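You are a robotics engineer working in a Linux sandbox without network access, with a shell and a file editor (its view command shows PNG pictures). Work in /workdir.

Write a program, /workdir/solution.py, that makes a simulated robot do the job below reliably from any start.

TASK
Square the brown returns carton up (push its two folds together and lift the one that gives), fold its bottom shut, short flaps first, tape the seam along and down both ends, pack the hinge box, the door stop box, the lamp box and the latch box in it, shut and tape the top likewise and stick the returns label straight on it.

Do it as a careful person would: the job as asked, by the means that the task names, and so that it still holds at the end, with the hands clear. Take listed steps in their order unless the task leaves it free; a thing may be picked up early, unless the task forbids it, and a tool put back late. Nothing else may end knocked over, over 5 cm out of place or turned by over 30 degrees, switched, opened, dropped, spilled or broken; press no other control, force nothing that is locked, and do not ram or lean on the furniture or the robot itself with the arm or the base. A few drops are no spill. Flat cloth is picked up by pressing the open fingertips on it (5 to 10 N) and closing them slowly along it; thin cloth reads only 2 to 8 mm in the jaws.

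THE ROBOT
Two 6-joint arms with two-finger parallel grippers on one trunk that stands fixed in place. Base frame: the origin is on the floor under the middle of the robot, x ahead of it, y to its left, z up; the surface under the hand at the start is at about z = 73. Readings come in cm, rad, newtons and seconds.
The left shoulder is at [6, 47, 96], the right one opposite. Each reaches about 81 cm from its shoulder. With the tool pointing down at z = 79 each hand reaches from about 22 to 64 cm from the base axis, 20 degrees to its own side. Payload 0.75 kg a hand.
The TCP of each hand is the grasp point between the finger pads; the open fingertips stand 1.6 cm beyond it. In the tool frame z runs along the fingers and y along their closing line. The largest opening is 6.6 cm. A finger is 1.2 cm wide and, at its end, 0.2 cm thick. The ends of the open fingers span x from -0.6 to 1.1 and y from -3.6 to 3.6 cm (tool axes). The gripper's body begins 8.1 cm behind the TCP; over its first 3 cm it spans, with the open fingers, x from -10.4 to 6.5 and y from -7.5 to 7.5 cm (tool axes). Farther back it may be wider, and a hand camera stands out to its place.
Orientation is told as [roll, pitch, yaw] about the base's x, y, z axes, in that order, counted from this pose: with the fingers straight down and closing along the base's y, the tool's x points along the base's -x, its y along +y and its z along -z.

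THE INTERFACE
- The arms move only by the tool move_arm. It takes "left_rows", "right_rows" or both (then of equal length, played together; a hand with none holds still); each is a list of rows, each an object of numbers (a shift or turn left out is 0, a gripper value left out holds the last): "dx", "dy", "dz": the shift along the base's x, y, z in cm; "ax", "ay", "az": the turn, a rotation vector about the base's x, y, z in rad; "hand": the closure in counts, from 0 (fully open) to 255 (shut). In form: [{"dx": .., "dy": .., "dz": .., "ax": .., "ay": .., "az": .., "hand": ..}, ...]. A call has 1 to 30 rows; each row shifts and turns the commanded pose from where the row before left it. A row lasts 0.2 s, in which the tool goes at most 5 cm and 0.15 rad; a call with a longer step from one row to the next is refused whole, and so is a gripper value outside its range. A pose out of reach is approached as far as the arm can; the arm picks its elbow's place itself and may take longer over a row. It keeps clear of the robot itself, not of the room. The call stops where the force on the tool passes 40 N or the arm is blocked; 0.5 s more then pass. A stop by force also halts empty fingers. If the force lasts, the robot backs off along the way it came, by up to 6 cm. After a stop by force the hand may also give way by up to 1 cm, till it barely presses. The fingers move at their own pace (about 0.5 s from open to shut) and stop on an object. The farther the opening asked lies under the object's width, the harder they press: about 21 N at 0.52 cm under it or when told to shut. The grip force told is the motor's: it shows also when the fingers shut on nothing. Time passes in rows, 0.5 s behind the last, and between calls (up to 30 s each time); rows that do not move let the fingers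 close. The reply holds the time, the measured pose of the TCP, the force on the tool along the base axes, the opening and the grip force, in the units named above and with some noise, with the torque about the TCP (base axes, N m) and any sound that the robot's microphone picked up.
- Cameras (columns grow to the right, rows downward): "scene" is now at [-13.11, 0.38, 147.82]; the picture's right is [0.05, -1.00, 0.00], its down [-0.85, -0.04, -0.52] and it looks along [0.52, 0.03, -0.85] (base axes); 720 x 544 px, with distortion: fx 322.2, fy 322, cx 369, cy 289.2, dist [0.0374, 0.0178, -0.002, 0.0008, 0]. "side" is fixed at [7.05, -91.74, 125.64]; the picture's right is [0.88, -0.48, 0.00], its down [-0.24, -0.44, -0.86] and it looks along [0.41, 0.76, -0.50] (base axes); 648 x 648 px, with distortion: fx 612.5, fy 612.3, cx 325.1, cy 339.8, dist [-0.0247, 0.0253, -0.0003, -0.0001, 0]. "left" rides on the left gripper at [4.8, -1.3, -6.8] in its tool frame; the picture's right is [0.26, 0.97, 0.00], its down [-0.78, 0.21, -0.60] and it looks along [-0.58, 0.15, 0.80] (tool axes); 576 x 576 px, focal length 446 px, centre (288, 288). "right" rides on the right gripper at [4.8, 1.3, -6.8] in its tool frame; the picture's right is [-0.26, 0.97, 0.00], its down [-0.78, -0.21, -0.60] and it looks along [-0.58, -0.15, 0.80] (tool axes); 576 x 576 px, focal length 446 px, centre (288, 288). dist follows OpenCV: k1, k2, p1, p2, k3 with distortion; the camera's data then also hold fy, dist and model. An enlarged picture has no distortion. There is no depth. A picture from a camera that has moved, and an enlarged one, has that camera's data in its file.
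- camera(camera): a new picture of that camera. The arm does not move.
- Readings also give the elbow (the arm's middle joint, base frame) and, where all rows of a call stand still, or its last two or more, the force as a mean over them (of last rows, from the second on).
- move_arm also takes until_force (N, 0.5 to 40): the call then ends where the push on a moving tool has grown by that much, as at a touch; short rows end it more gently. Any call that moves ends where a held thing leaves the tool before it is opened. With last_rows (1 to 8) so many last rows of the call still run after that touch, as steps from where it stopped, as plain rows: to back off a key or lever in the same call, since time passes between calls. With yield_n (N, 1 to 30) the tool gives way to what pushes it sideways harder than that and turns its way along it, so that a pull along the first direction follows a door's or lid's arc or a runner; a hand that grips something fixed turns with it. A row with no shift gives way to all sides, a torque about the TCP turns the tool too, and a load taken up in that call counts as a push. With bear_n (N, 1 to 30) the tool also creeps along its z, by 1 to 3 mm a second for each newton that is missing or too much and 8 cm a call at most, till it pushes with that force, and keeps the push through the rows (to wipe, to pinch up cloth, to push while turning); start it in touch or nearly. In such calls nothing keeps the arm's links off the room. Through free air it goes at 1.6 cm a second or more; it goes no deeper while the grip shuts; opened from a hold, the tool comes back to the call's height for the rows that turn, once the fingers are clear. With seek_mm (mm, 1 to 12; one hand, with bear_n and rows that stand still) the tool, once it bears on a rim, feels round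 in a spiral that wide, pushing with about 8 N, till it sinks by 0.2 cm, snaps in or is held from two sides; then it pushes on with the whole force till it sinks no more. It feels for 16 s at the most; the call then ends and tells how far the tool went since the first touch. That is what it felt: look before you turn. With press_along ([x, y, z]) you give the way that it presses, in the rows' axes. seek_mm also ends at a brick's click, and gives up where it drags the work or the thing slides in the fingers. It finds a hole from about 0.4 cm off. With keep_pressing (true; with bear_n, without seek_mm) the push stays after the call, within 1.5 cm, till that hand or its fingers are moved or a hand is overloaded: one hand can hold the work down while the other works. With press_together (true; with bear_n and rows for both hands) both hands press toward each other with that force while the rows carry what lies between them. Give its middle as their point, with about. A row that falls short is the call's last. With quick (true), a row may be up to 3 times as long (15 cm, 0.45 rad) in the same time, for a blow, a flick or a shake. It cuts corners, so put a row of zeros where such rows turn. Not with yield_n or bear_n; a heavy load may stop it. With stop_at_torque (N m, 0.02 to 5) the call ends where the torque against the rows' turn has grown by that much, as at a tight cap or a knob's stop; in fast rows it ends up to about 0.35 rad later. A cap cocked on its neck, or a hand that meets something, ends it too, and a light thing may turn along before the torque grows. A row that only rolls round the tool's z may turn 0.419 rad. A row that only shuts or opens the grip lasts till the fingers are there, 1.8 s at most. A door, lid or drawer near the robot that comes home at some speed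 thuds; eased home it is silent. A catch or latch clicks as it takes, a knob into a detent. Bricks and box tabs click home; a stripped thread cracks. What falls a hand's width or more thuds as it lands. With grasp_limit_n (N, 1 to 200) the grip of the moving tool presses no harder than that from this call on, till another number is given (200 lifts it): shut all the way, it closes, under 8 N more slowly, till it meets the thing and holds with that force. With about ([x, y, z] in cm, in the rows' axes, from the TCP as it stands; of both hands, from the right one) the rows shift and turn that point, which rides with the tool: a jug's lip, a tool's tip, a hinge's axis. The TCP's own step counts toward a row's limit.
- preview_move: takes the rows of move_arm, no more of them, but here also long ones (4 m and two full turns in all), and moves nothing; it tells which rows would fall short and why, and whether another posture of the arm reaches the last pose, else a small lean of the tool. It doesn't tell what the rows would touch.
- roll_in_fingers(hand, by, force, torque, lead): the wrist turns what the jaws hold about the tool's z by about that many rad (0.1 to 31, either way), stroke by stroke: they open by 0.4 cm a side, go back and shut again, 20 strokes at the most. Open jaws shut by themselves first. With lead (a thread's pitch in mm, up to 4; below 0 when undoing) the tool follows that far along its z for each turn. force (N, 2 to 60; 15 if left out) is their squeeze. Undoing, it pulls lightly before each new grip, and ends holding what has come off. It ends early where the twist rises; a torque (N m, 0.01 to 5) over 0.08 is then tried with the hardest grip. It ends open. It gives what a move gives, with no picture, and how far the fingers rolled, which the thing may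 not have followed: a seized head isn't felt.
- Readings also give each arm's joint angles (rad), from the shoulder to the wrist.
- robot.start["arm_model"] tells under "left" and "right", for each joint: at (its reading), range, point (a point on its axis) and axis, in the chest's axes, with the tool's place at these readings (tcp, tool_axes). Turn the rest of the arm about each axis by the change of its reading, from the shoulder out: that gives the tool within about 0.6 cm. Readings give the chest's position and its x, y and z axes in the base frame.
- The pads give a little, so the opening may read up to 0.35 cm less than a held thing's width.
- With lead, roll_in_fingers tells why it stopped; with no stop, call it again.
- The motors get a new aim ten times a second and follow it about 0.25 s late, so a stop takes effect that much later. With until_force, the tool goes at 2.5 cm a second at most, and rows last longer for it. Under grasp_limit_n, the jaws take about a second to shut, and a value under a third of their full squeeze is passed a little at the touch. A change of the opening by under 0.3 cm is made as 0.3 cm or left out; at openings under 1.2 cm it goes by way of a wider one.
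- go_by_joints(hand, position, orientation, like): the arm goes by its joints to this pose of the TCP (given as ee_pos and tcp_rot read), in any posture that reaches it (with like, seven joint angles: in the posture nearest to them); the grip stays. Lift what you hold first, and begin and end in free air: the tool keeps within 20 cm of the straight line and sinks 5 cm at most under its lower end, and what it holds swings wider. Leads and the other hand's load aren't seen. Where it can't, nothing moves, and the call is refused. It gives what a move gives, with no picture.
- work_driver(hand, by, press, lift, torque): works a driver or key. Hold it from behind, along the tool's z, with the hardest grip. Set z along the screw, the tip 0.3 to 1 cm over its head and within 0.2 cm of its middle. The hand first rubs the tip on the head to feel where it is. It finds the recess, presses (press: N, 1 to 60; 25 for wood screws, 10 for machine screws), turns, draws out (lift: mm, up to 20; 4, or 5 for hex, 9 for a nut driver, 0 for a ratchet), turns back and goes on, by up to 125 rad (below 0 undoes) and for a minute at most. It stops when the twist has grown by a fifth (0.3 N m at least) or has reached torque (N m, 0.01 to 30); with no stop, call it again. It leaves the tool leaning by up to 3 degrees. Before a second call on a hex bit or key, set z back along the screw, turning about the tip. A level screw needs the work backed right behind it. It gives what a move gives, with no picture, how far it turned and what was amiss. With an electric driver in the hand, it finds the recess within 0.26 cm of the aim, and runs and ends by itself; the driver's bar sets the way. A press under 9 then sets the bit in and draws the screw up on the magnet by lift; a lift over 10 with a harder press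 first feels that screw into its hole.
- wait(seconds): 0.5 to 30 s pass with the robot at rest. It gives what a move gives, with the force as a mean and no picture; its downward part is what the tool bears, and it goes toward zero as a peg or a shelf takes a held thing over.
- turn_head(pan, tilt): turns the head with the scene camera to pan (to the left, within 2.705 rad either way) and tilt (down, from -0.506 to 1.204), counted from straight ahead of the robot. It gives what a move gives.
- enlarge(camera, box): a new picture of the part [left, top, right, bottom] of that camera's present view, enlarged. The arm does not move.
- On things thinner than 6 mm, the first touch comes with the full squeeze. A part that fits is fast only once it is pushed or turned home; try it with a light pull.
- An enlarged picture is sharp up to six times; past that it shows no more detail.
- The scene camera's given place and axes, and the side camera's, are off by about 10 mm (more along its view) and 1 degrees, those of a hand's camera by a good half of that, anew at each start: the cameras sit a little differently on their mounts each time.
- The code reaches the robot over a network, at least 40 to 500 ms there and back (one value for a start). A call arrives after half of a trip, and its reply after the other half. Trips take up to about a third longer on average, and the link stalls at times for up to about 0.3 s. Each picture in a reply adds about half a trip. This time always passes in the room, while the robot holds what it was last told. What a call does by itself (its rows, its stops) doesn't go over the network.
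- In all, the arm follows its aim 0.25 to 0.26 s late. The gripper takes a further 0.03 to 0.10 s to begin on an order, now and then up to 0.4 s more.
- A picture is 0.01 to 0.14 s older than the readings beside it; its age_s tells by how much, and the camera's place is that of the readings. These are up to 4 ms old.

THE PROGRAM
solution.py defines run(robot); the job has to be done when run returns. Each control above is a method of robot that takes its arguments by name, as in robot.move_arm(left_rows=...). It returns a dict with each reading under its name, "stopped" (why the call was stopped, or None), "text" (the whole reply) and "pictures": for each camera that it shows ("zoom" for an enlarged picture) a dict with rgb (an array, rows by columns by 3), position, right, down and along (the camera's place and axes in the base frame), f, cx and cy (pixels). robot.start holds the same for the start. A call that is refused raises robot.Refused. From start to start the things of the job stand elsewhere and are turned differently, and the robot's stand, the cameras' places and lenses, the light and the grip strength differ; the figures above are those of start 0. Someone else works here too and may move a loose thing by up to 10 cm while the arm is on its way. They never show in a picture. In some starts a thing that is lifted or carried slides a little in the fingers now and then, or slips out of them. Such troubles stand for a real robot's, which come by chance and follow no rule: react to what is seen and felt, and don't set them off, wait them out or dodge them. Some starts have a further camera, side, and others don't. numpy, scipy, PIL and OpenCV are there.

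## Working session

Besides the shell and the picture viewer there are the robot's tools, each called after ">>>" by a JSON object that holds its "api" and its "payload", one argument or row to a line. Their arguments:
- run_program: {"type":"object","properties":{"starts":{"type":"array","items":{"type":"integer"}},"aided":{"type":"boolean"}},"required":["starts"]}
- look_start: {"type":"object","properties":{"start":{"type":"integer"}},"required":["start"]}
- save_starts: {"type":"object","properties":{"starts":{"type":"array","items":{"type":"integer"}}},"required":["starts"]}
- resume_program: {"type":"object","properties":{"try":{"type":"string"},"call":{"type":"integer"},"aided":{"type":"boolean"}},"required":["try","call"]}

Start 0 reads:
t: 0.0
left_ee_pos: [34.93, 5.02, 101.2]
left_tcp_rot: [0.021, 0.014, -0.006]
left_force: [0.2, -0.1, 0.3]
left_ft_torque: [0.02, 0.0, -0.01]
left_gripper_width: 6.6
left_grasp_force: 0.0
left_joint angles: [0.967, 0.592, 0.0, 0.859, 0.0, 1.716, 0.962]
left_elbow: [18.31, 29.18, 117.6]
right_ee_pos: [35.88, -21.33, 99.08]
right_tcp_rot: [-0.014, 0.016, 0.005]
right_force: [0.1, -0.3, 0.7]
right_ft_torque: [0.0, 0.01, -0.01]
right_gripper_width: 6.6
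right_grasp_force: 0.1
right_joint angles: [0.71, 0.152, 0.0, 1.613, 0.0, 1.401, 0.705]
right_elbow: [13.9, -40.19, 124.79]
chest position: [0.01, -0.0, 96.0]
chest axes: [[1.0, 0.0, 0.0], [0.0, 1.0, 0.0], [0.0, 0.0, 1.0]]
head pan, tilt: [0.049, 1.025]
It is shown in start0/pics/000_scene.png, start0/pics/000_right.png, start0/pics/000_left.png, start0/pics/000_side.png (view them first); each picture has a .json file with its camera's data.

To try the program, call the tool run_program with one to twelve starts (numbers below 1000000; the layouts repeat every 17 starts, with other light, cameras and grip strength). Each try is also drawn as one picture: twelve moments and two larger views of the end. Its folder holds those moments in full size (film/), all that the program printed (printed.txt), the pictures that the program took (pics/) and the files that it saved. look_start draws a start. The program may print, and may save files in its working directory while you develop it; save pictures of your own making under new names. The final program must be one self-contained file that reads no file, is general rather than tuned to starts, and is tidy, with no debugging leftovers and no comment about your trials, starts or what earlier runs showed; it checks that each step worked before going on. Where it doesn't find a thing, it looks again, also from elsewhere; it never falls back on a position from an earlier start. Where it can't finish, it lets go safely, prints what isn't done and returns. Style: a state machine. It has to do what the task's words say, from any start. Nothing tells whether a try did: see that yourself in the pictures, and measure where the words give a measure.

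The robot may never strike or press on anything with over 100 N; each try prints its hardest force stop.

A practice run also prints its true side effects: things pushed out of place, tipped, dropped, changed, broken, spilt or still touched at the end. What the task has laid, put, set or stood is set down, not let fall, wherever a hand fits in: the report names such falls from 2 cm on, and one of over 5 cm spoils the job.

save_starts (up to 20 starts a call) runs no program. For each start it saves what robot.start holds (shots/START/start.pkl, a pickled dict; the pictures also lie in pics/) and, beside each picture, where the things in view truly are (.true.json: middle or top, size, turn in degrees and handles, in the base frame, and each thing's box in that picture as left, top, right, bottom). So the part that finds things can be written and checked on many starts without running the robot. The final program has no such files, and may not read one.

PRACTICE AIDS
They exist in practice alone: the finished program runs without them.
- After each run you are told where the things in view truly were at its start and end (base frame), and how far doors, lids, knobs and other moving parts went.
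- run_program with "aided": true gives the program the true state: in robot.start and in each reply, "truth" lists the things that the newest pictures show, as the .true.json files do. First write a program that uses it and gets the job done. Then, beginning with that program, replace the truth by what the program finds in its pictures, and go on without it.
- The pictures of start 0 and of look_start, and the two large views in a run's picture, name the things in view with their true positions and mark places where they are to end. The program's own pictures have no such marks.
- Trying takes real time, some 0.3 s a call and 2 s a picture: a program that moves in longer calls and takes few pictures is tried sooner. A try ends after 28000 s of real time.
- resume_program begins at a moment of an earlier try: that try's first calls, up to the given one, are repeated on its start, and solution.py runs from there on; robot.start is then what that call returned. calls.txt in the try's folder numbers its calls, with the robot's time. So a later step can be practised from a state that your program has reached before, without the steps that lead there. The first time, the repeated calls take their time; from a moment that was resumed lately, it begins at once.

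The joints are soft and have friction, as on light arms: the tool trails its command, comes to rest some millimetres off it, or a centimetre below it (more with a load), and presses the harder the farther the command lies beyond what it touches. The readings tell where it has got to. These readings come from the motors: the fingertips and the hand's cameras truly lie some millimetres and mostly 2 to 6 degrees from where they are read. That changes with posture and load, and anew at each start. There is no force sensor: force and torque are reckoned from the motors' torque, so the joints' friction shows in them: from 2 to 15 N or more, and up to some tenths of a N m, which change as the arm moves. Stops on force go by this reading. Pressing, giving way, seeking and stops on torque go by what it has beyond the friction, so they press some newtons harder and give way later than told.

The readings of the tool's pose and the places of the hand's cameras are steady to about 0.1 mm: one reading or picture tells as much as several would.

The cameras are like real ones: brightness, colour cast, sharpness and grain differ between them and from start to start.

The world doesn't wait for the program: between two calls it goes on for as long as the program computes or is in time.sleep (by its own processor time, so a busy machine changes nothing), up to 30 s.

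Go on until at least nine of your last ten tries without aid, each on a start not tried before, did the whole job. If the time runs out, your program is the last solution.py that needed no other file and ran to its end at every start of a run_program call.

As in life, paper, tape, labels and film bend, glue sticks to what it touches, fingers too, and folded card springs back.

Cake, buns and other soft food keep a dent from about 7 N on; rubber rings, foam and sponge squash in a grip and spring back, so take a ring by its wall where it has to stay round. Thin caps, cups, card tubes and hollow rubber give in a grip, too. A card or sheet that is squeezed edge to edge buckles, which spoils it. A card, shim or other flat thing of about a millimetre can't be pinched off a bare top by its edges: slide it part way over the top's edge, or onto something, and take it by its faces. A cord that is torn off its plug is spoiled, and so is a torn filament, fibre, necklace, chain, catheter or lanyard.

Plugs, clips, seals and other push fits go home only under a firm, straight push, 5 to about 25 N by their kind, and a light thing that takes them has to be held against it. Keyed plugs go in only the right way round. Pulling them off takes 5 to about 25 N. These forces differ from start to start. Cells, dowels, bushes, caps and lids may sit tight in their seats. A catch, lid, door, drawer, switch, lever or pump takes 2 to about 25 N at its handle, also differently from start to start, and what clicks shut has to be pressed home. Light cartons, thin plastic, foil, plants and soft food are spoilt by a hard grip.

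```bash
cd /workdir; ls -laR . | head -50; for f in start0/pics/*.json; do echo $f; cat $f; echo; done; nproc; free -g; python3 -V
```

```text
.:
total 16
drwxr-xr-x  4 agent agent 4096 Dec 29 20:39 .
drwxr-xr-x 22 root  root  4096 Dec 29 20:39 ..
drwxr-xr-x  2 agent agent 4096 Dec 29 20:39 pics
drwxr-xr-x  3 agent agent 4096 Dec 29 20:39 start0

./pics:
total 8
drwxr-xr-x 2 agent agent 4096 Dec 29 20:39 .
drwxr-xr-x 4 agent agent 4096 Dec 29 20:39 ..

./start0:
total 12
drwxr-xr-x 3 agent agent 4096 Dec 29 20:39 .
drwxr-xr-x 4 agent agent 4096 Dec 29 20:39 ..
drwxr-xr-x 2 agent agent 4096 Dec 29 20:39 pics

./start0/pics:
total 2152
drwxr-xr-x 2 agent agent   4096 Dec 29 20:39 .
drwxr-xr-x 3 agent agent   4096 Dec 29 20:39 ..
-rw-r--r-- 1 agent agent    193 Jan  1  1970 000_left.json
-rw-r--r-- 1 agent agent 528232 Jan  1  1970 000_left.png
-rw-r--r-- 1 agent agent    195 Jan  1  1970 000_right.json
-rw-r--r-- 1 agent agent 368657 Jan  1  1970 000_right.png
-rw-r--r-- 1 agent agent    272 Jan  1  1970 000_scene.json
-rw-r--r-- 1 agent agent 581720 Jan  1  1970 000_scene.png
-rw-r--r-- 1 agent agent    275 Jan  1  1970 000_side.json
-rw-r--r-- 1 agent agent 690776 Jan  1  1970 000_side.png
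start0/pics/000_left.json
{"position": [30.28, 3.72, 108.04], "right": [-0.2514, 0.9677, 0.0231], "down": [0.7854, 0.19, 0.5891], "along": [0.5656, 0.1662, -0.8077], "f": 446.0, "cx": 288.0, "cy": 288.0, "age_s": 0.042}
start0/pics/000_right.json
{"position": [31.18, -19.98, 105.88], "right": [0.2505, 0.968, -0.0188], "down": [0.7871, -0.1923, 0.5861], "along": [0.5637, -0.1617, -0.81], "f": 446.0, "cx": 288.0, "cy": 288.0, "age_s": 0.03}
start0/pics/000_scene.json
{"position": [-13.11, 0.38, 147.82], "right": [0.0497, -0.9988, 0.0], "down": [-0.853, -0.0424, -0.5202], "along": [0.5195, 0.0258, -0.8541], "f": 322.2, "cx": 369.0, "cy": 289.2, "fy": 322.0, "dist": [0.0374, 0.0178, -0.002, 0.0008, 0], "model": "radial", "age_s": 0.052}
start0/pics/000_side.json
{"position": [7.05, -91.74, 125.64], "right": [0.8774, -0.4798, 0.0], "down": [-0.2414, -0.4413, -0.8643], "along": [0.4147, 0.7583, -0.503], "f": 612.5, "cx": 325.1, "cy": 339.8, "fy": 612.3, "dist": [-0.0247, 0.0253, -0.0003, -0.0001, 0], "model": "radial", "age_s": 0.082}
2
               total        used        free      shared  buff/cache   available
Mem:               3           0           3           0           0           3
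Swap:              0           0           0
Python 3.13.15
```

View /workdir/start0/pics/000_scene.png

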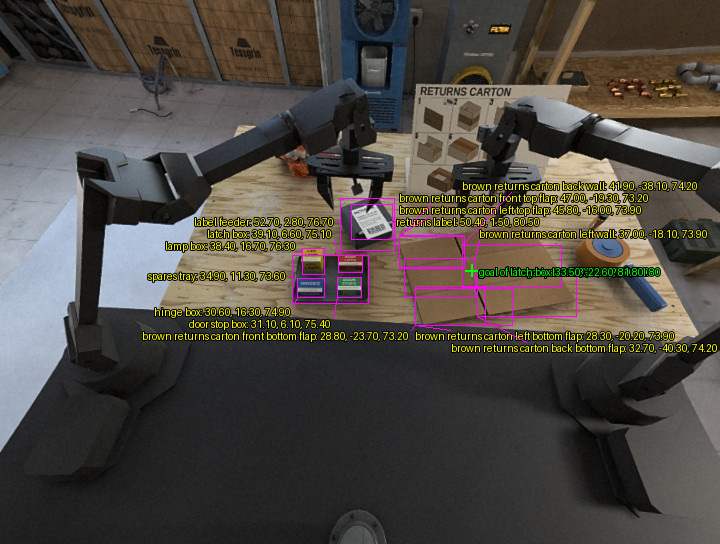

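View /workdir/start0/pics/000_side.png

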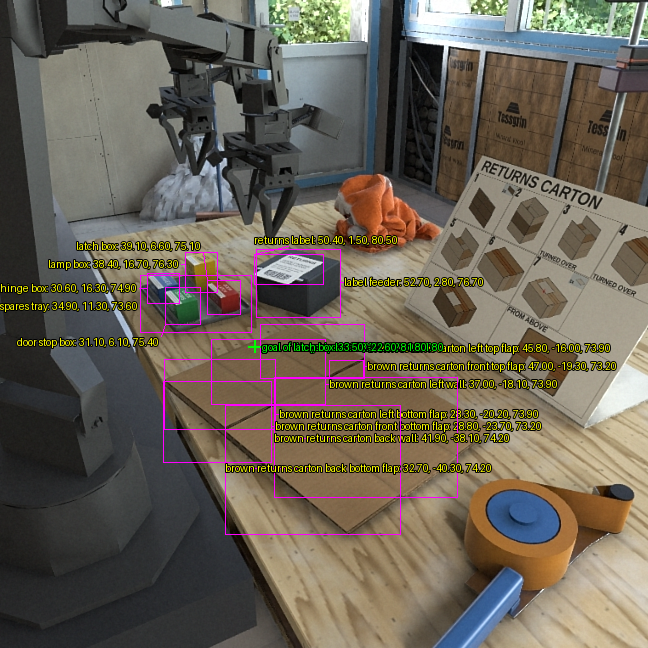

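View /workdir/start0/pics/000_left.png

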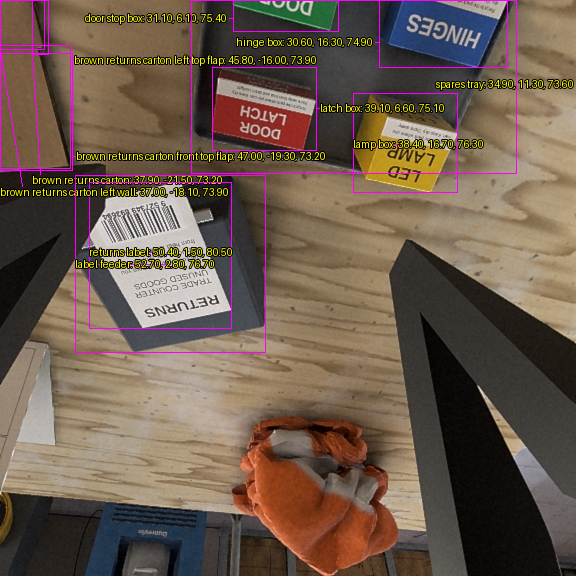

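View /workdir/start0/pics/000_right.png

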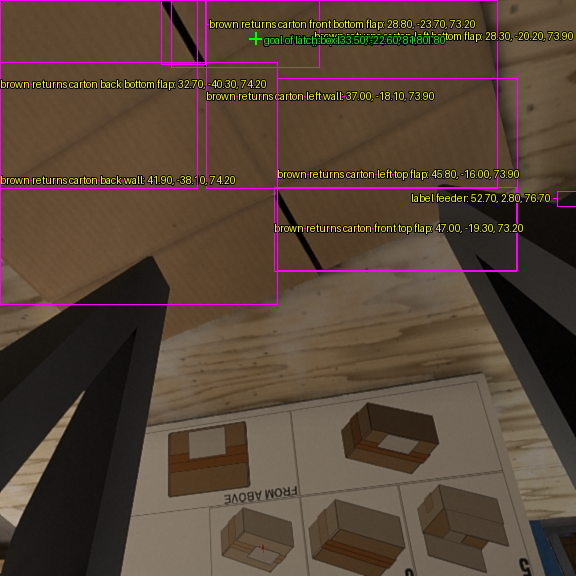

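>>> {"api": "save_starts", "payload": {
  "starts": [0,1,2,3,4,5,6,7,8,9,10,11,12,13,14,15,16]
}}

```text
shots/0: start.pkl, pics/000_scene.true.json, pics/000_right.true.json, pics/000_left.true.json, pics/000_side.true.json
shots/1: start.pkl, pics/000_scene.true.json, pics/000_right.true.json, pics/000_left.true.json, pics/000_side.true.json
shots/2: start.pkl, pics/000_scene.true.json, pics/000_right.true.json, pics/000_left.true.json, pics/000_side.true.json
shots/3: start.pkl, pics/000_scene.true.json, pics/000_right.true.json, pics/000_left.true.json, pics/000_side.true.json
shots/4: start.pkl, pics/000_scene.true.json, pics/000_right.true.json, pics/000_left.true.json, pics/000_side.true.json
shots/5: start.pkl, pics/000_scene.true.json, pics/000_right.true.json, pics/000_left.true.json, pics/000_side.true.json
shots/6: start.pkl, pics/000_scene.true.json, pics/000_right.true.json, pics/000_left.true.json, pics/000_side.true.json
shots/7: start.pkl, pics/000_scene.true.json, pics/000_right.true.json, pics/000_left.true.json, pics/000_side.true.json
shots/8: start.pkl, pics/000_scene.true.json, pics/000_right.true.json, pics/000_left.true.json, pics/000_side.true.json
shots/9: start.pkl, pics/000_scene.true.json, pics/000_right.true.json, pics/000_left.true.json, pics/000_side.true.json
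shots/10: start.pkl, pics/000_scene.true.json, pics/000_right.true.json, pics/000_left.true.json, pics/000_side.true.json
shots/11: start.pkl, pics/000_scene.true.json, pics/000_right.true.json, pics/000_left.true.json, pics/000_side.true.json
shots/12: start.pkl, pics/000_scene.true.json, pics/000_right.true.json, pics/000_left.true.json, pics/000_side.true.json
shots/13: start.pkl, pics/000_scene.true.json, pics/000_right.true.json, pics/000_left.true.json, pics/000_side.true.json
shots/14: start.pkl, pics/000_scene.true.json, pics/000_right.true.json, pics/000_left.true.json, pics/000_side.true.json
shots/15: start.pkl, pics/000_scene.true.json, pics/000_right.true.json, pics/000_left.true.json, pics/000_side.true.json
shots/16: start.pkl, pics/000_scene.true.json, pics/000_right.true.json, pics/000_left.true.json, pics/000_side.true.json
```

```bash
cd /workdir; ls -la shots/0 shots/0/pics; python3 - <<'E'
import pickle,json
s=pickle.load(open('shots/0/start.pkl','rb'))
for k,v in s.items():
    if k=='pictures':
        for c,p in v.items(): print(c,{a:(b if a!='rgb' else b.shape) for a,b in p.items()})
    else: print(k,':',v)
print(open('shots/0/pics/000_scene.true.json').read())
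E
pip list 2>/dev/null
```

```text
shots/0:
total 4340
drwxr-xr-x  3 agent agent    4096 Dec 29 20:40 .
drwxr-xr-x 19 agent agent    4096 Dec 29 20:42 ..
drwxr-xr-x  2 agent agent    4096 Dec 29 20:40 pics
-rw-r--r--  1 agent agent 4430686 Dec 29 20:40 start.pkl

shots/0/pics:
total 2176
drwxr-xr-x 2 agent agent   4096 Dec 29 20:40 .
drwxr-xr-x 3 agent agent   4096 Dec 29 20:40 ..
-rw-r--r-- 1 agent agent    193 Jan  1  1970 000_left.json
-rw-r--r-- 1 agent agent 538426 Jan  1  1970 000_left.png
-rw-r--r-- 1 agent agent   3026 Jan  1  1970 000_left.true.json
-rw-r--r-- 1 agent agent    195 Jan  1  1970 000_right.json
-rw-r--r-- 1 agent agent 367087 Jan  1  1970 000_right.png
-rw-r--r-- 1 agent agent   2954 Jan  1  1970 000_right.true.json
-rw-r--r-- 1 agent agent    272 Jan  1  1970 000_scene.json
-rw-r--r-- 1 agent agent 586116 Jan  1  1970 000_scene.png
-rw-r--r-- 1 agent agent   3144 Jan  1  1970 000_scene.true.json
-rw-r--r-- 1 agent agent    275 Jan  1  1970 000_side.json
-rw-r--r-- 1 agent agent 684889 Jan  1  1970 000_side.png
-rw-r--r-- 1 agent agent   3144 Jan  1  1970 000_side.true.json
stopped : None
text : t: 0.0
left_ee_pos: [34.93, 5.02, 101.2]
left_tcp_rot: [0.021, 0.014, -0.006]
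left_force: [0.2, -0.1, 0.3]
left_ft_torque: [0.02, 0.0, -0.01]
left_gripper_width: 6.6
left_grasp_force: 0.0
left_joint angles: [0.967, 0.592, 0.0, 0.859, 0.0, 1.716, 0.962]
left_elbow: [18.31, 29.18, 117.6]
right_ee_pos: [35.88, -21.33, 99.08]
right_tcp_rot: [-0.014, 0.016, 0.005]
right_force: [0.1, -0.3, 0.7]
right_ft_torque: [0.0, 0.01, -0.01]
right_gripper_width: 6.6
right_grasp_force: 0.1
right_joint angles: [0.71, 0.152, 0.0, 1.613, 0.0, 1.401, 0.705]
right_elbow: [13.9, -40.19, 124.79]
chest position: [0.01, -0.0, 96.0]
chest axes: [[1.0, 0.0, 0.0], [0.0, 1.0, 0.0], [0.0, 0.0, 1.0]]
head pan, tilt: [0.049, 1.025]
t : 0.0
left_ee_pos : [34.93, 5.02, 101.2]
left_tcp_rot : [0.021, 0.014, -0.006]
left_force : [0.2, -0.1, 0.3]
left_ft_torque : [0.02, 0.0, -0.01]
left_gripper_width : 6.6
left_grasp_force : 0.0
left_joint angles : [0.967, 0.592, 0.0, 0.859, 0.0, 1.716, 0.962]
left_elbow : [18.31, 29.18, 117.6]
right_ee_pos : [35.88, -21.33, 99.08]
right_tcp_rot : [-0.014, 0.016, 0.005]
right_force : [0.1, -0.3, 0.7]
right_ft_torque : [0.0, 0.01, -0.01]
right_gripper_width : 6.6
right_grasp_force : 0.1
right_joint angles : [0.71, 0.152, 0.0, 1.613, 0.0, 1.401, 0.705]
right_elbow : [13.9, -40.19, 124.79]
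chest position : [0.01, -0.0, 96.0]
chest axes : [[1.0, 0.0, 0.0], [0.0, 1.0, 0.0], [0.0, 0.0, 1.0]]
head pan, tilt : [0.049, 1.025]
scene {'position': array([-13.11,   0.38, 147.82]), 'right': array([ 0.0497, -0.9988,  0.    ]), 'down': array([-0.853 , -0.0424, -0.5202]), 'along': array([ 0.5195,  0.0258, -0.8541]), 'f': 322.2, 'cx': 369.0, 'cy': 289.2, 'fy': 322.0, 'dist': array([ 0.0374,  0.0178, -0.002 ,  0.0008,  0.    ]), 'model': 'radial', 'age_s': 0.052, 'rgb': (544, 720, 3)}
right {'position': array([ 31.18, -19.98, 105.88]), 'right': array([ 0.2505,  0.968 , -0.0188]), 'down': array([ 0.7871, -0.1923,  0.5861]), 'along': array([ 0.5637, -0.1617, -0.81  ]), 'f': 446.0, 'cx': 288.0, 'cy': 288.0, 'age_s': 0.03, 'rgb': (576, 576, 3)}
left {'position': array([ 30.28,   3.72, 108.04]), 'right': array([-0.2514,  0.9677,  0.0231]), 'down': array([0.7854, 0.19  , 0.5891]), 'along': array([ 0.5656,  0.1662, -0.8077]), 'f': 446.0, 'cx': 288.0, 'cy': 288.0, 'age_s': 0.042, 'rgb': (576, 576, 3)}
side {'position': array([  7.05, -91.74, 125.64]), 'right': array([ 0.8774, -0.4798,  0.    ]), 'down': array([-0.2414, -0.4413, -0.8643]), 'along': array([ 0.4147,  0.7583, -0.503 ]), 'f': 612.5, 'cx': 325.1, 'cy': 339.8, 'fy': 612.3, 'dist': array([-0.0247,  0.0253, -0.0003, -0.0001,  0.    ]), 'model': 'radial', 'age_s': 0.082, 'rgb': (648, 648, 3)}
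arm_model : {'left': {'at': [0.96744, 0.59167, 0.0, 0.85923, 0.00017, 1.71566, 0.96185], 'range': [[-3.05433, 3.05433], [-1.81514, 1.22173], [0.0, 0.0], [0.03491, 3.10669], [-3.05433, 3.05433], [-1.8326, 2.19911], [-3.05433, 3.05433]], 'point': [[6.0, 47.0, -4.8], [6.0, 47.0, 0.0], [6.0, 47.0, 0.0], [18.3, 29.15, 21.58], [29.56, 12.8, 23.97], [35.2, 4.63, 25.17], [35.05, 4.84, 14.7]], 'axis': [[0.0, 0.0, -1.0], [0.8234, 0.5674, 0.0], [0.0, 0.0, 0.0], [0.8234, 0.5674, 0.0], [-0.5633, 0.8175, -0.1196], [0.8235, 0.5674, -0.0002], [0.0143, -0.0204, 0.9997]], 'slides': [False, False, False, False, False, False, False], 'tcp': [34.92, 5.03, 5.2], 'tool_axes': [[-0.9999, 0.0046, 0.0136], [0.0049, 0.9998, 0.0203], [-0.0135, 0.0204, -0.9997]]}, 'right': {'at': [0.71052, 0.15097, 0.0, 1.61199, -0.00035, 1.40098, 0.70459], 'range': [[-3.05433, 3.05433], [-1.81514, 1.22173], [0.0, 0.0], [0.03491, 3.10669], [-3.05433, 3.05433], [-1.8326, 2.19911], [-3.05433, 3.05433]], 'point': [[6.0, -47.0, -4.8], [6.0, -47.0, 0.0], [6.0, -47.0, 0.0], [13.88, -40.22, 28.76], [28.76, -27.41, 24.94], [36.2, -21.01, 23.03], [36.03, -21.16, 12.56]], 'axis': [[0.0, 0.0, 1.0], [-0.6523, 0.758, 0.0], [0.0, 0.0, 0.0], [-0.6523, 0.758, 0.0], [0.744, 0.6402, -0.191], [-0.6523, 0.7579, -0.0004], [-0.0166, -0.0148, -0.9998]], 'slides': [False, False, False, False, False, False, False], 'tcp': [35.88, -21.31, 3.06], 'tool_axes': [[-0.9999, -0.0051, 0.0159], [-0.0053, 0.9999, -0.0148], [-0.0158, -0.0148, -0.9998]]}}
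{"time_s": 0.0, "things": [{"name": "brown returns carton", "centre": [37.9, -21.5, 73.2], "size": [24.0, 10.1, 0.4], "yaw": -76.0, "tilt": 0, "foot_top_z": [73.0, 73.3]}, {"name": "hinge box", "centre": [30.6, 16.3, 74.9], "size": [6.4, 4.0, 3.0], "yaw": -87.0, "tilt": 0, "foot_top_z": [73.4, 76.4], "box": [297, 278, 324, 297]}, {"name": "brown returns carton inside", "top": [33.5, -22.6, 81.8], "size": [22.8, 15.8], "yaw": -76.0}, {"name": "door stop box", "centre": [31.1, 6.1, 75.4], "size": [6.0, 4.0, 4.0], "yaw": -87.0, "tilt": 0, "foot_top_z": [73.4, 77.4], "box": [337, 277, 361, 297]}, {"name": "lamp box", "centre": [38.4, 16.7, 76.3], "size": [5.0, 4.4, 5.8], "yaw": -87.0, "tilt": 0, "foot_top_z": [73.4, 79.2], "box": [302, 248, 324, 274]}, {"name": "latch box", "centre": [39.1, 6.6, 75.1], "size": [6.6, 3.6, 3.4], "yaw": -87.0, "tilt": 0, "foot_top_z": [73.4, 76.8], "box": [338, 255, 362, 272]}, {"name": "returns label", "centre": [50.4, 1.5, 80.5], "size": [7.6, 11.4, 0.0], "yaw": -61.0, "tilt": 0, "foot_top_z": [80.4, 80.6], "box": [351, 204, 392, 239]}, {"name": "brown returns carton left wall", "centre": [37.0, -18.1, 73.9], "moves": "turns", "axis": [-0.97, -0.23, 0.0], "pivot": [39.0, -26.4, 74.0], "now": 2.0, "shut_open": [90.0, 0.0], "box": [404, 258, 475, 297]}, {"name": "brown returns carton left bottom flap", "centre": [28.3, -20.2, 73.9], "handles": [[25.6, -23.7, 74.0]], "moves": "turns", "axis": [0.23, -0.97, 0.03], "pivot": [32.5, -19.2, 73.9], "now": 0.0, "shut_open": [90.0, 0.0], "box": [415, 286, 485, 325]}, {"name": "brown returns carton front bottom flap", "centre": [28.8, -23.7, 73.2], "handles": [[24.5, -20.8, 73.2]], "moves": "turns", "axis": [-0.23, 0.97, 0.0], "pivot": [33.0, -22.7, 73.2], "now": 0.0, "shut_open": [90.0, 0.0], "box": [415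, 288, 512, 325]}, {"name": "brown returns carton left top flap", "centre": [45.8, -16.0, 73.9], "handles": [[49.2, -15.2, 73.9]], "moves": "turns", "axis": [-0.23, 0.97, -0.03], "pivot": [41.6, -17.0, 73.9], "now": 0.0, "shut_open": [90.0, 0.0], "box": [399, 235, 462, 268]}, {"name": "brown returns carton front top flap", "centre": [47.0, -19.3, 73.2], "handles": [[50.4, -18.5, 73.2]], "moves": "turns", "axis": [0.23, -0.97, 0.0], "pivot": [42.8, -20.4, 73.2], "now": 0.0, "shut_open": [90.0, 0.0], "box": [399, 236, 464, 267]}, {"name": "spares tray", "centre": [34.9, 11.3, 73.6], "size": [20.0, 15.0, 1.2], "yaw": -87.0, "tilt": 0, "foot_top_z": [73.0, 74.2], "box": [292, 255, 368, 303]}, {"name": "label feeder", "centre": [52.7, 2.8, 76.7], "size": [12.0, 11.8, 7.5], "yaw": -61.0, "tilt": 0, "foot_top_z": [73.0, 80.5], "box": [340, 198, 394, 250]}, {"name": "brown returns carton back wall", "centre": [41.9, -38.1, 74.2], "moves": "turns", "axis": [-0.97, -0.23, 0.0], "pivot": [44.7, -49.7, 74.0], "now": 178.0, "shut_open": [90.0, 0.0], "box": [462, 245, 561, 287]}, {"name": "brown returns carton back bottom flap", "centre": [32.7, -40.3, 74.2], "handles": [[30.3, -44.9, 74.2]], "moves": "turns", "axis": [0.23, -0.97, 0.0], "pivot": [36.9, -39.2, 74.2], "now": 0.0, "shut_open": [90.0, 0.0], "box": [477, 274, 576, 316]}]}
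```

```bash
cd /workdir; python3 - <<'E'
import pickle,json,glob
import numpy as np
from PIL import Image
ims=[]
for s in range(17):
    st=pickle.load(open(f'shots/{s}/start.pkl','rb'))
    T={}
    for f in glob.glob(f'shots/{s}/pics/*.true.json'):
        for t in json.load(open(f))['things']: T[t['name']]=t
    print('==',s,list(st['pictures']),st['chest position'],st['left_ee_pos'],st['right_ee_pos'],st['head pan, tilt'])
    for n,t in T.items():
        if 'moves' in t: continue
        print('   ',n,t.get('centre',t.get('top')),t['size'],t['yaw'])
    ims.append(st['pictures']['scene']['rgb'])
print([i.shape for i in ims])
E
```

```text
== 0 ['scene', 'right', 'left', 'side'] [0.01, -0.0, 96.0] [34.93, 5.02, 101.2] [35.88, -21.33, 99.08] [0.049, 1.025]
    brown returns carton [37.9, -21.5, 73.2] [24.0, 10.1, 0.4] -76.0
    hinge box [30.6, 16.3, 74.9] [6.4, 4.0, 3.0] -87.0
    brown returns carton inside [33.5, -22.6, 81.8] [22.8, 15.8] -76.0
    door stop box [31.1, 6.1, 75.4] [6.0, 4.0, 4.0] -87.0
    lamp box [38.4, 16.7, 76.3] [5.0, 4.4, 5.8] -87.0
    latch box [39.1, 6.6, 75.1] [6.6, 3.6, 3.4] -87.0
    returns label [50.4, 1.5, 80.5] [7.6, 11.4, 0.0] -61.0
    spares tray [34.9, 11.3, 73.6] [20.0, 15.0, 1.2] -87.0
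    label feeder [52.7, 2.8, 76.7] [12.0, 11.8, 7.5] -61.0
== 1 ['scene', 'right', 'left', 'side'] [0.0, 0.01, 96.02] [33.2, 12.17, 100.17] [39.42, -23.28, 100.73] [-0.134, 0.864]
    brown returns carton [37.9, -13.5, 73.2] [24.0, 10.1, 0.4] -93.0
    hinge box [38.2, 7.6, 74.9] [6.4, 4.0, 3.0] 83.0
    brown returns carton inside [33.5, -13.2, 81.8] [22.8, 15.8] -93.0
    door stop box [39.4, 17.7, 75.4] [6.0, 4.0, 4.0] 83.0
    lamp box [30.4, 8.5, 76.3] [5.0, 4.4, 5.8] 83.0
    latch box [31.4, 18.7, 75.1] [6.6, 3.6, 3.4] 83.0
    returns label [50.9, 8.3, 80.5] [7.6, 11.4, 0.0] -104.0
    spares tray [34.8, 13.2, 73.6] [20.0, 15.0, 1.2] 83.0
== 2 ['scene', 'right', 'left', 'side'] [-0.0, -0.01, 96.01] [37.95, 17.46, 98.64] [33.12, -12.19, 102.27] [0.164, 0.984]
    brown returns carton [37.4, -9.4, 73.2] [24.0, 10.1, 0.4] -93.0
    hinge box [29.4, 10.7, 74.9] [6.4, 4.0, 3.0] 3.0
    brown returns carton inside [32.9, -9.1, 81.8] [22.8, 15.8] -93.0
    door stop box [39.6, 11.2, 75.4] [6.0, 4.0, 4.0] 3.0
    lamp box [29.0, 18.5, 76.3] [5.0, 4.4, 5.8] 3.0
    latch box [39.2, 19.2, 75.1] [6.6, 3.6, 3.4] 3.0
    returns label [52.4, 18.9, 80.5] [7.6, 11.4, 0.0] -77.0
    spares tray [34.4, 15.0, 73.6] [20.0, 15.0, 1.2] 3.0
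    label feeder [54.9, 19.4, 76.7] [12.0, 11.8, 7.5] -77.0
== 3 ['scene', 'right', 'left', 'side'] [-0.01, -0.0, 96.03] [34.76, 6.05, 98.94] [38.9, -27.24, 106.73] [-0.305, 0.761]
    brown returns carton [47.0, -21.8, 73.2] [24.0, 10.1, 0.4] -90.0
    hinge box [32.9, 17.4, 74.9] [6.4, 4.0, 3.0] -71.0
    brown returns carton inside [42.5, -21.8, 81.8] [22.8, 15.8] -90.0
    door stop box [36.2, 7.8, 75.4] [6.0, 4.0, 4.0] -71.0
    lamp box [40.3, 19.9, 76.3] [5.0, 4.4, 5.8] -71.0
    latch box [43.8, 10.3, 75.1] [6.6, 3.6, 3.4] -71.0
    returns label [56.9, 5.7, 80.5] [7.6, 11.4, 0.0] -90.0
    spares tray [38.4, 13.8, 73.6] [20.0, 15.0, 1.2] -71.0
    label feeder [59.5, 5.7, 76.7] [12.0, 11.8, 7.5] -90.0
== 4 ['scene', 'right', 'left', 'side'] [0.01, -0.01, 95.98] [33.47, 11.38, 104.25] [36.12, -20.99, 105.32] [0.049, 1.016]
    brown returns carton [46.1, -14.3, 73.2] [24.0, 10.1, 0.4] -106.0
    hinge box [29.7, 10.4, 74.9] [6.4, 4.0, 3.0] 8.0
    brown returns carton inside [41.8, -13.1, 81.8] [22.8, 15.8] -106.0
    door stop box [39.8, 11.8, 75.4] [6.0, 4.0, 4.0] 8.0
    lamp box [28.6, 18.1, 76.3] [5.0, 4.4, 5.8] 8.0
    latch box [38.7, 19.7, 75.1] [6.6, 3.6, 3.4] 8.0
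    returns label [52.4, 7.9, 80.5] [7.6, 11.4, 0.0] -78.0
    spares tray [34.3, 15.1, 73.6] [20.0, 15.0, 1.2] 8.0
    label feeder [55.0, 8.4, 76.7] [12.0, 11.8, 7.5] -78.0
== 5 ['scene', 'right', 'left', 'side'] [0.0, -0.0, 96.01] [33.49, 11.28, 100.39] [37.81, -17.46, 97.78] [-0.305, 0.84]
    brown returns carton [46.9, -21.0, 73.2] [24.0, 10.1, 0.4] -90.0
    hinge box [36.1, 9.9, 74.9] [6.4, 4.0, 3.0] 12.0
    brown returns carton inside [42.4, -21.0, 81.8] [22.8, 15.8] -90.0
    door stop box [46.1, 12.0, 75.4] [6.0, 4.0, 4.0] 12.0
    lamp box [34.5, 17.5, 76.3] [5.0, 4.4, 5.8] 12.0
    latch box [44.5, 19.8, 75.1] [6.6, 3.6, 3.4] 12.0
    returns label [59.0, 9.5, 80.5] [7.6, 11.4, 0.0] -65.0
    spares tray [40.4, 14.9, 73.6] [20.0, 15.0, 1.2] 12.0
    label feeder [61.4, 10.6, 76.7] [12.0, 11.8, 7.5] -65.0
== 6 ['scene', 'right', 'left', 'side'] [0.01, -0.01, 95.99] [33.1, 12.52, 97.87] [31.37, -16.21, 104.0] [-0.049, 0.724]
    brown returns carton [43.9, -12.5, 73.2] [24.0, 10.1, 0.4] -90.0
    hinge box [34.7, 18.7, 74.9] [6.4, 4.0, 3.0] -89.0
    brown returns carton inside [39.5, -12.5, 81.8] [22.8, 15.8] -90.0
    door stop box [34.8, 8.5, 75.4] [6.0, 4.0, 4.0] -89.0
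    lamp box [42.5, 18.7, 76.3] [5.0, 4.4, 5.8] -89.0
    latch box [42.8, 8.5, 75.1] [6.6, 3.6, 3.4] -89.0
    returns label [58.1, 14.8, 80.5] [7.6, 11.4, 0.0] -124.0
    spares tray [38.7, 13.5, 73.6] [20.0, 15.0, 1.2] -89.0
    label feeder [60.2, 13.4, 76.7] [12.0, 11.8, 7.5] -124.0
== 7 ['scene', 'right', 'left', 'side'] [0.02, 0.01, 96.01] [34.92, 4.69, 95.44] [39.44, -32.2, 106.91] [-0.251, 1.009]
    brown returns carton [45.1, -24.9, 73.2] [24.0, 10.1, 0.4] -78.0
    hinge box [42.0, 8.3, 74.9] [6.4, 4.0, 3.0] 96.0
    brown returns carton inside [40.7, -25.8, 81.8] [22.8, 15.8] -78.0
    door stop box [40.9, 18.4, 75.4] [6.0, 4.0, 4.0] 96.0
    lamp box [34.2, 7.4, 76.3] [5.0, 4.4, 5.8] 96.0
    latch box [32.9, 17.5, 75.1] [6.6, 3.6, 3.4] 96.0
    returns label [51.8, 9.9, 80.5] [7.6, 11.4, 0.0] -83.0
    spares tray [37.4, 13.0, 73.6] [20.0, 15.0, 1.2] 96.0
    label feeder [54.4, 10.2, 76.7] [12.0, 11.8, 7.5] -83.0
== 8 ['scene', 'right', 'left', 'side'] [0.01, 0.0, 96.0] [34.08, 24.2, 97.83] [34.98, -3.12, 95.3] [0.04, 0.792]
    brown returns carton [37.8, -5.2, 73.2] [24.0, 10.1, 0.4] -84.0
    hinge box [37.2, 20.4, 74.9] [6.4, 4.0, 3.0] 79.0
    brown returns carton inside [33.4, -5.7, 81.8] [22.8, 15.8] -84.0
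    door stop box [39.1, 30.5, 75.4] [6.0, 4.0, 4.0] 79.0
    lamp box [29.5, 21.9, 76.3] [5.0, 4.4, 5.8] 79.0
    latch box [31.3, 32.0, 75.1] [6.6, 3.6, 3.4] 79.0
    returns label [55.6, 23.1, 80.5] [7.6, 11.4, 0.0] -115.0
    spares tray [34.3, 26.3, 73.6] [20.0, 15.0, 1.2] 79.0
== 9 ['scene', 'right', 'left', 'side'] [0.01, 0.01, 95.99] [36.31, 20.69, 98.94] [26.57, -11.41, 107.56] [-0.068, 0.756]
    hinge box [29.1, 18.1, 74.9] [6.4, 4.0, 3.0] -69.0
    brown returns carton inside [38.6, -12.7, 81.8] [22.8, 15.8] -91.0
    door stop box [32.9, 8.6, 75.4] [6.0, 4.0, 4.0] -69.0
    lamp box [36.4, 20.9, 76.3] [5.0, 4.4, 5.8] -69.0
    latch box [40.3, 11.5, 75.1] [6.6, 3.6, 3.4] -69.0
    returns label [52.4, 22.3, 80.5] [7.6, 11.4, 0.0] -114.0
    spares tray [34.7, 14.7, 73.6] [20.0, 15.0, 1.2] -69.0
    label feeder [54.7, 21.2, 76.7] [12.0, 11.8, 7.5] -114.0
== 10 ['scene', 'right', 'left', 'side'] [0.01, 0.01, 96.01] [32.9, 12.94, 101.56] [26.78, -11.0, 107.33] [0.188, 0.915]
    brown returns carton [46.4, -12.9, 73.2] [24.0, 10.1, 0.4] -96.0
    hinge box [42.6, 11.1, 74.9] [6.4, 4.0, 3.0] 117.0
    brown returns carton inside [41.9, -12.4, 81.8] [22.8, 15.8] -96.0
    door stop box [37.9, 20.2, 75.4] [6.0, 4.0, 4.0] 117.0
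    lamp box [35.7, 7.5, 76.3] [5.0, 4.4, 5.8] 117.0
    latch box [30.8, 16.5, 75.1] [6.6, 3.6, 3.4] 117.0
    returns label [54.8, 13.7, 80.5] [7.6, 11.4, 0.0] -86.0
    spares tray [36.6, 13.9, 73.6] [20.0, 15.0, 1.2] 117.0
    label feeder [57.4, 13.8, 76.7] [12.0, 11.8, 7.5] -86.0
== 11 ['scene', 'right', 'left', 'side'] [0.02, 0.01, 95.99] [35.12, 2.23, 95.22] [36.56, -28.59, 101.58] [-0.374, 0.798]
    brown returns carton [41.1, -25.9, 73.2] [24.0, 10.1, 0.4] -65.0
    hinge box [36.5, 5.3, 74.9] [6.4, 4.0, 3.0] 85.0
    brown returns carton inside [37.1, -27.7, 81.8] [22.8, 15.8] -65.0
    door stop box [37.4, 15.5, 75.4] [6.0, 4.0, 4.0] 85.0
    lamp box [28.7, 6.0, 76.3] [5.0, 4.4, 5.8] 85.0
    latch box [29.4, 16.2, 75.1] [6.6, 3.6, 3.4] 85.0
    returns label [49.1, 4.7, 80.5] [7.6, 11.4, 0.0] -69.0
    spares tray [33.0, 10.9, 73.6] [20.0, 15.0, 1.2] 85.0
    label feeder [51.6, 5.6, 76.7] [12.0, 11.8, 7.5] -69.0
== 12 ['scene', 'right', 'left', 'side'] [0.01, -0.0, 96.0] [34.53, 7.23, 100.53] [34.7, -23.32, 108.28] [-0.178, 0.967]
    brown returns carton [45.7, -17.2, 73.2] [24.0, 10.1, 0.4] -96.0
    hinge box [32.2, 16.0, 74.9] [6.4, 4.0, 3.0] -99.0
    brown returns carton inside [41.3, -16.7, 81.8] [22.8, 15.8] -96.0
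    door stop box [30.6, 5.9, 75.4] [6.0, 4.0, 4.0] -99.0
    lamp box [39.9, 14.8, 76.3] [5.0, 4.4, 5.8] -99.0
    latch box [38.5, 4.7, 75.1] [6.6, 3.6, 3.4] -99.0
    returns label [54.4, 10.2, 80.5] [7.6, 11.4, 0.0] -107.0
    spares tray [35.3, 10.3, 73.6] [20.0, 15.0, 1.2] -99.0
    label feeder [56.9, 9.4, 76.7] [12.0, 11.8, 7.5] -107.0
== 13 ['scene', 'right', 'left', 'side'] [0.03, 0.01, 95.98] [38.55, 15.94, 95.48] [33.63, -10.59, 98.73] [0.07, 0.719]
    brown returns carton [50.0, -15.8, 73.2] [24.0, 10.1, 0.4] -107.0
    hinge box [43.9, 16.2, 74.9] [6.4, 4.0, 3.0] 90.0
    brown returns carton inside [45.7, -14.5, 81.8] [22.8, 15.8] -107.0
    door stop box [43.8, 26.4, 75.4] [6.0, 4.0, 4.0] 90.0
    lamp box [36.1, 16.2, 76.3] [5.0, 4.4, 5.8] 90.0
    latch box [35.8, 26.4, 75.1] [6.6, 3.6, 3.4] 90.0
    returns label [57.8, 10.4, 80.5] [7.6, 11.4, 0.0] -75.0
    spares tray [39.9, 21.4, 73.6] [20.0, 15.0, 1.2] 90.0
    label feeder [60.3, 11.1, 76.7] [12.0, 11.8, 7.5] -75.0
== 14 ['scene', 'right', 'left', 'side'] [0.01, 0.01, 96.01] [31.42, 16.39, 106.15] [32.94, -12.52, 100.34] [0.072, 0.927]
    brown returns carton [42.0, -11.8, 73.2] [24.0, 10.1, 0.4] -90.0
    hinge box [32.9, 24.1, 74.9] [6.4, 4.0, 3.0] -95.0
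    brown returns carton inside [37.5, -11.8, 81.8] [22.8, 15.8] -90.0
    door stop box [31.9, 13.9, 75.4] [6.0, 4.0, 4.0] -95.0
    lamp box [40.7, 23.3, 76.3] [5.0, 4.4, 5.8] -95.0
    latch box [39.9, 13.1, 75.1] [6.6, 3.6, 3.4] -95.0
    returns label [51.9, 15.7, 80.5] [7.6, 11.4, 0.0] -90.0
    spares tray [36.4, 18.5, 73.6] [20.0, 15.0, 1.2] -95.0
== 15 ['scene', 'right', 'left', 'side'] [-0.0, -0.01, 95.99] [33.82, 10.28, 103.89] [40.22, -19.22, 98.3] [0.173, 1.007]
    brown returns carton [45.1, -15.0, 73.2] [24.0, 10.1, 0.4] -90.0
    hinge box [41.2, 13.1, 74.9] [6.4, 4.0, 3.0] 75.0
    brown returns carton inside [40.6, -15.0, 81.8] [22.8, 15.8] -90.0
    door stop box [43.9, 23.0, 75.4] [6.0, 4.0, 4.0] 75.0
    lamp box [33.7, 15.2, 76.3] [5.0, 4.4, 5.8] 75.0
    latch box [36.2, 25.1, 75.1] [6.6, 3.6, 3.4] 75.0
    returns label [58.4, 6.0, 80.5] [7.6, 11.4, 0.0] -90.0
    spares tray [38.7, 19.2, 73.6] [20.0, 15.0, 1.2] 75.0
== 16 ['scene', 'right', 'left', 'side'] [0.0, -0.0, 96.0] [43.01, 30.91, 97.86] [33.77, -9.94, 97.52] [0.082, 0.913]
    brown returns carton [44.1, -11.3, 73.2] [24.0, 10.1, 0.4] -76.0
    hinge box [45.2, 33.6, 74.9] [6.4, 4.0, 3.0] -175.0
    brown returns carton inside [39.7, -12.4, 81.8] [22.8, 15.8] -76.0
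    door stop box [35.0, 32.8, 75.4] [6.0, 4.0, 4.0] -175.0
    lamp box [45.8, 25.8, 76.3] [5.0, 4.4, 5.8] -175.0
    latch box [35.7, 24.8, 75.1] [6.6, 3.6, 3.4] -175.0
    returns label [58.5, 22.5, 80.5] [7.6, 11.4, 0.0] -106.0
    spares tray [40.3, 29.2, 73.6] [20.0, 15.0, 1.2] -175.0
    label feeder [61.0, 21.8, 76.7] [12.0, 11.8, 7.5] -106.0
[(544, 720, 3), (544, 720, 3), (544, 720, 3), (544, 720, 3), (544, 720, 3), (544, 720, 3), (544, 720, 3), (544, 720, 3), (544, 720, 3), (544, 720, 3), (544, 720, 3), (544, 720, 3), (544, 720, 3), (544, 720, 3), (544, 720, 3), (544, 720, 3), (544, 720, 3)]
```

```bash
cd /workdir; mkdir -p v; cat > mont.py <<'E'
import sys
from PIL import Image, ImageDraw
def mont(ims,out,cols=3,w=None,labels=None):
    ims=[Image.open(i).convert('RGB') if isinstance(i,str) else (i if isinstance(i,Image.Image) else Image.fromarray(i)) for i in ims]
    if w: ims=[i.resize((w,int(i.height*w/i.width)),Image.LANCZOS) for i in ims]
    W=max(i.width for i in ims);H=max(i.height for i in ims)
    rows=(len(ims)+cols-1)//cols
    M=Image.new('RGB',(W*cols,H*rows))
    for k,i in enumerate(ims):
        M.paste(i,(k%cols*W,k//cols*H))
        if labels: ImageDraw.Draw(M).text((k%cols*W+3,k//cols*H+3),str(labels[k]),fill=(255,255,0))
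    M.save(out)
if __name__=='__main__':
    out,cols,w=sys.argv[1],int(sys.argv[2]),int(sys.argv[3])
    mont(sys.argv[4:],out,cols,w or None,[a.split('/')[-1] for a in sys.argv[4:]])
E
python3 - <<'E'
from mont import *
mont([f'shots/{s}/pics/000_scene.png' for s in range(1,10)],'v/a.png',3,600,list(range(1,10)))
mont([f'shots/{s}/pics/000_side.png' for s in range(0,9)],'v/b.png',3,560,list(range(0,9)))
E
```

```text
(no output)
```

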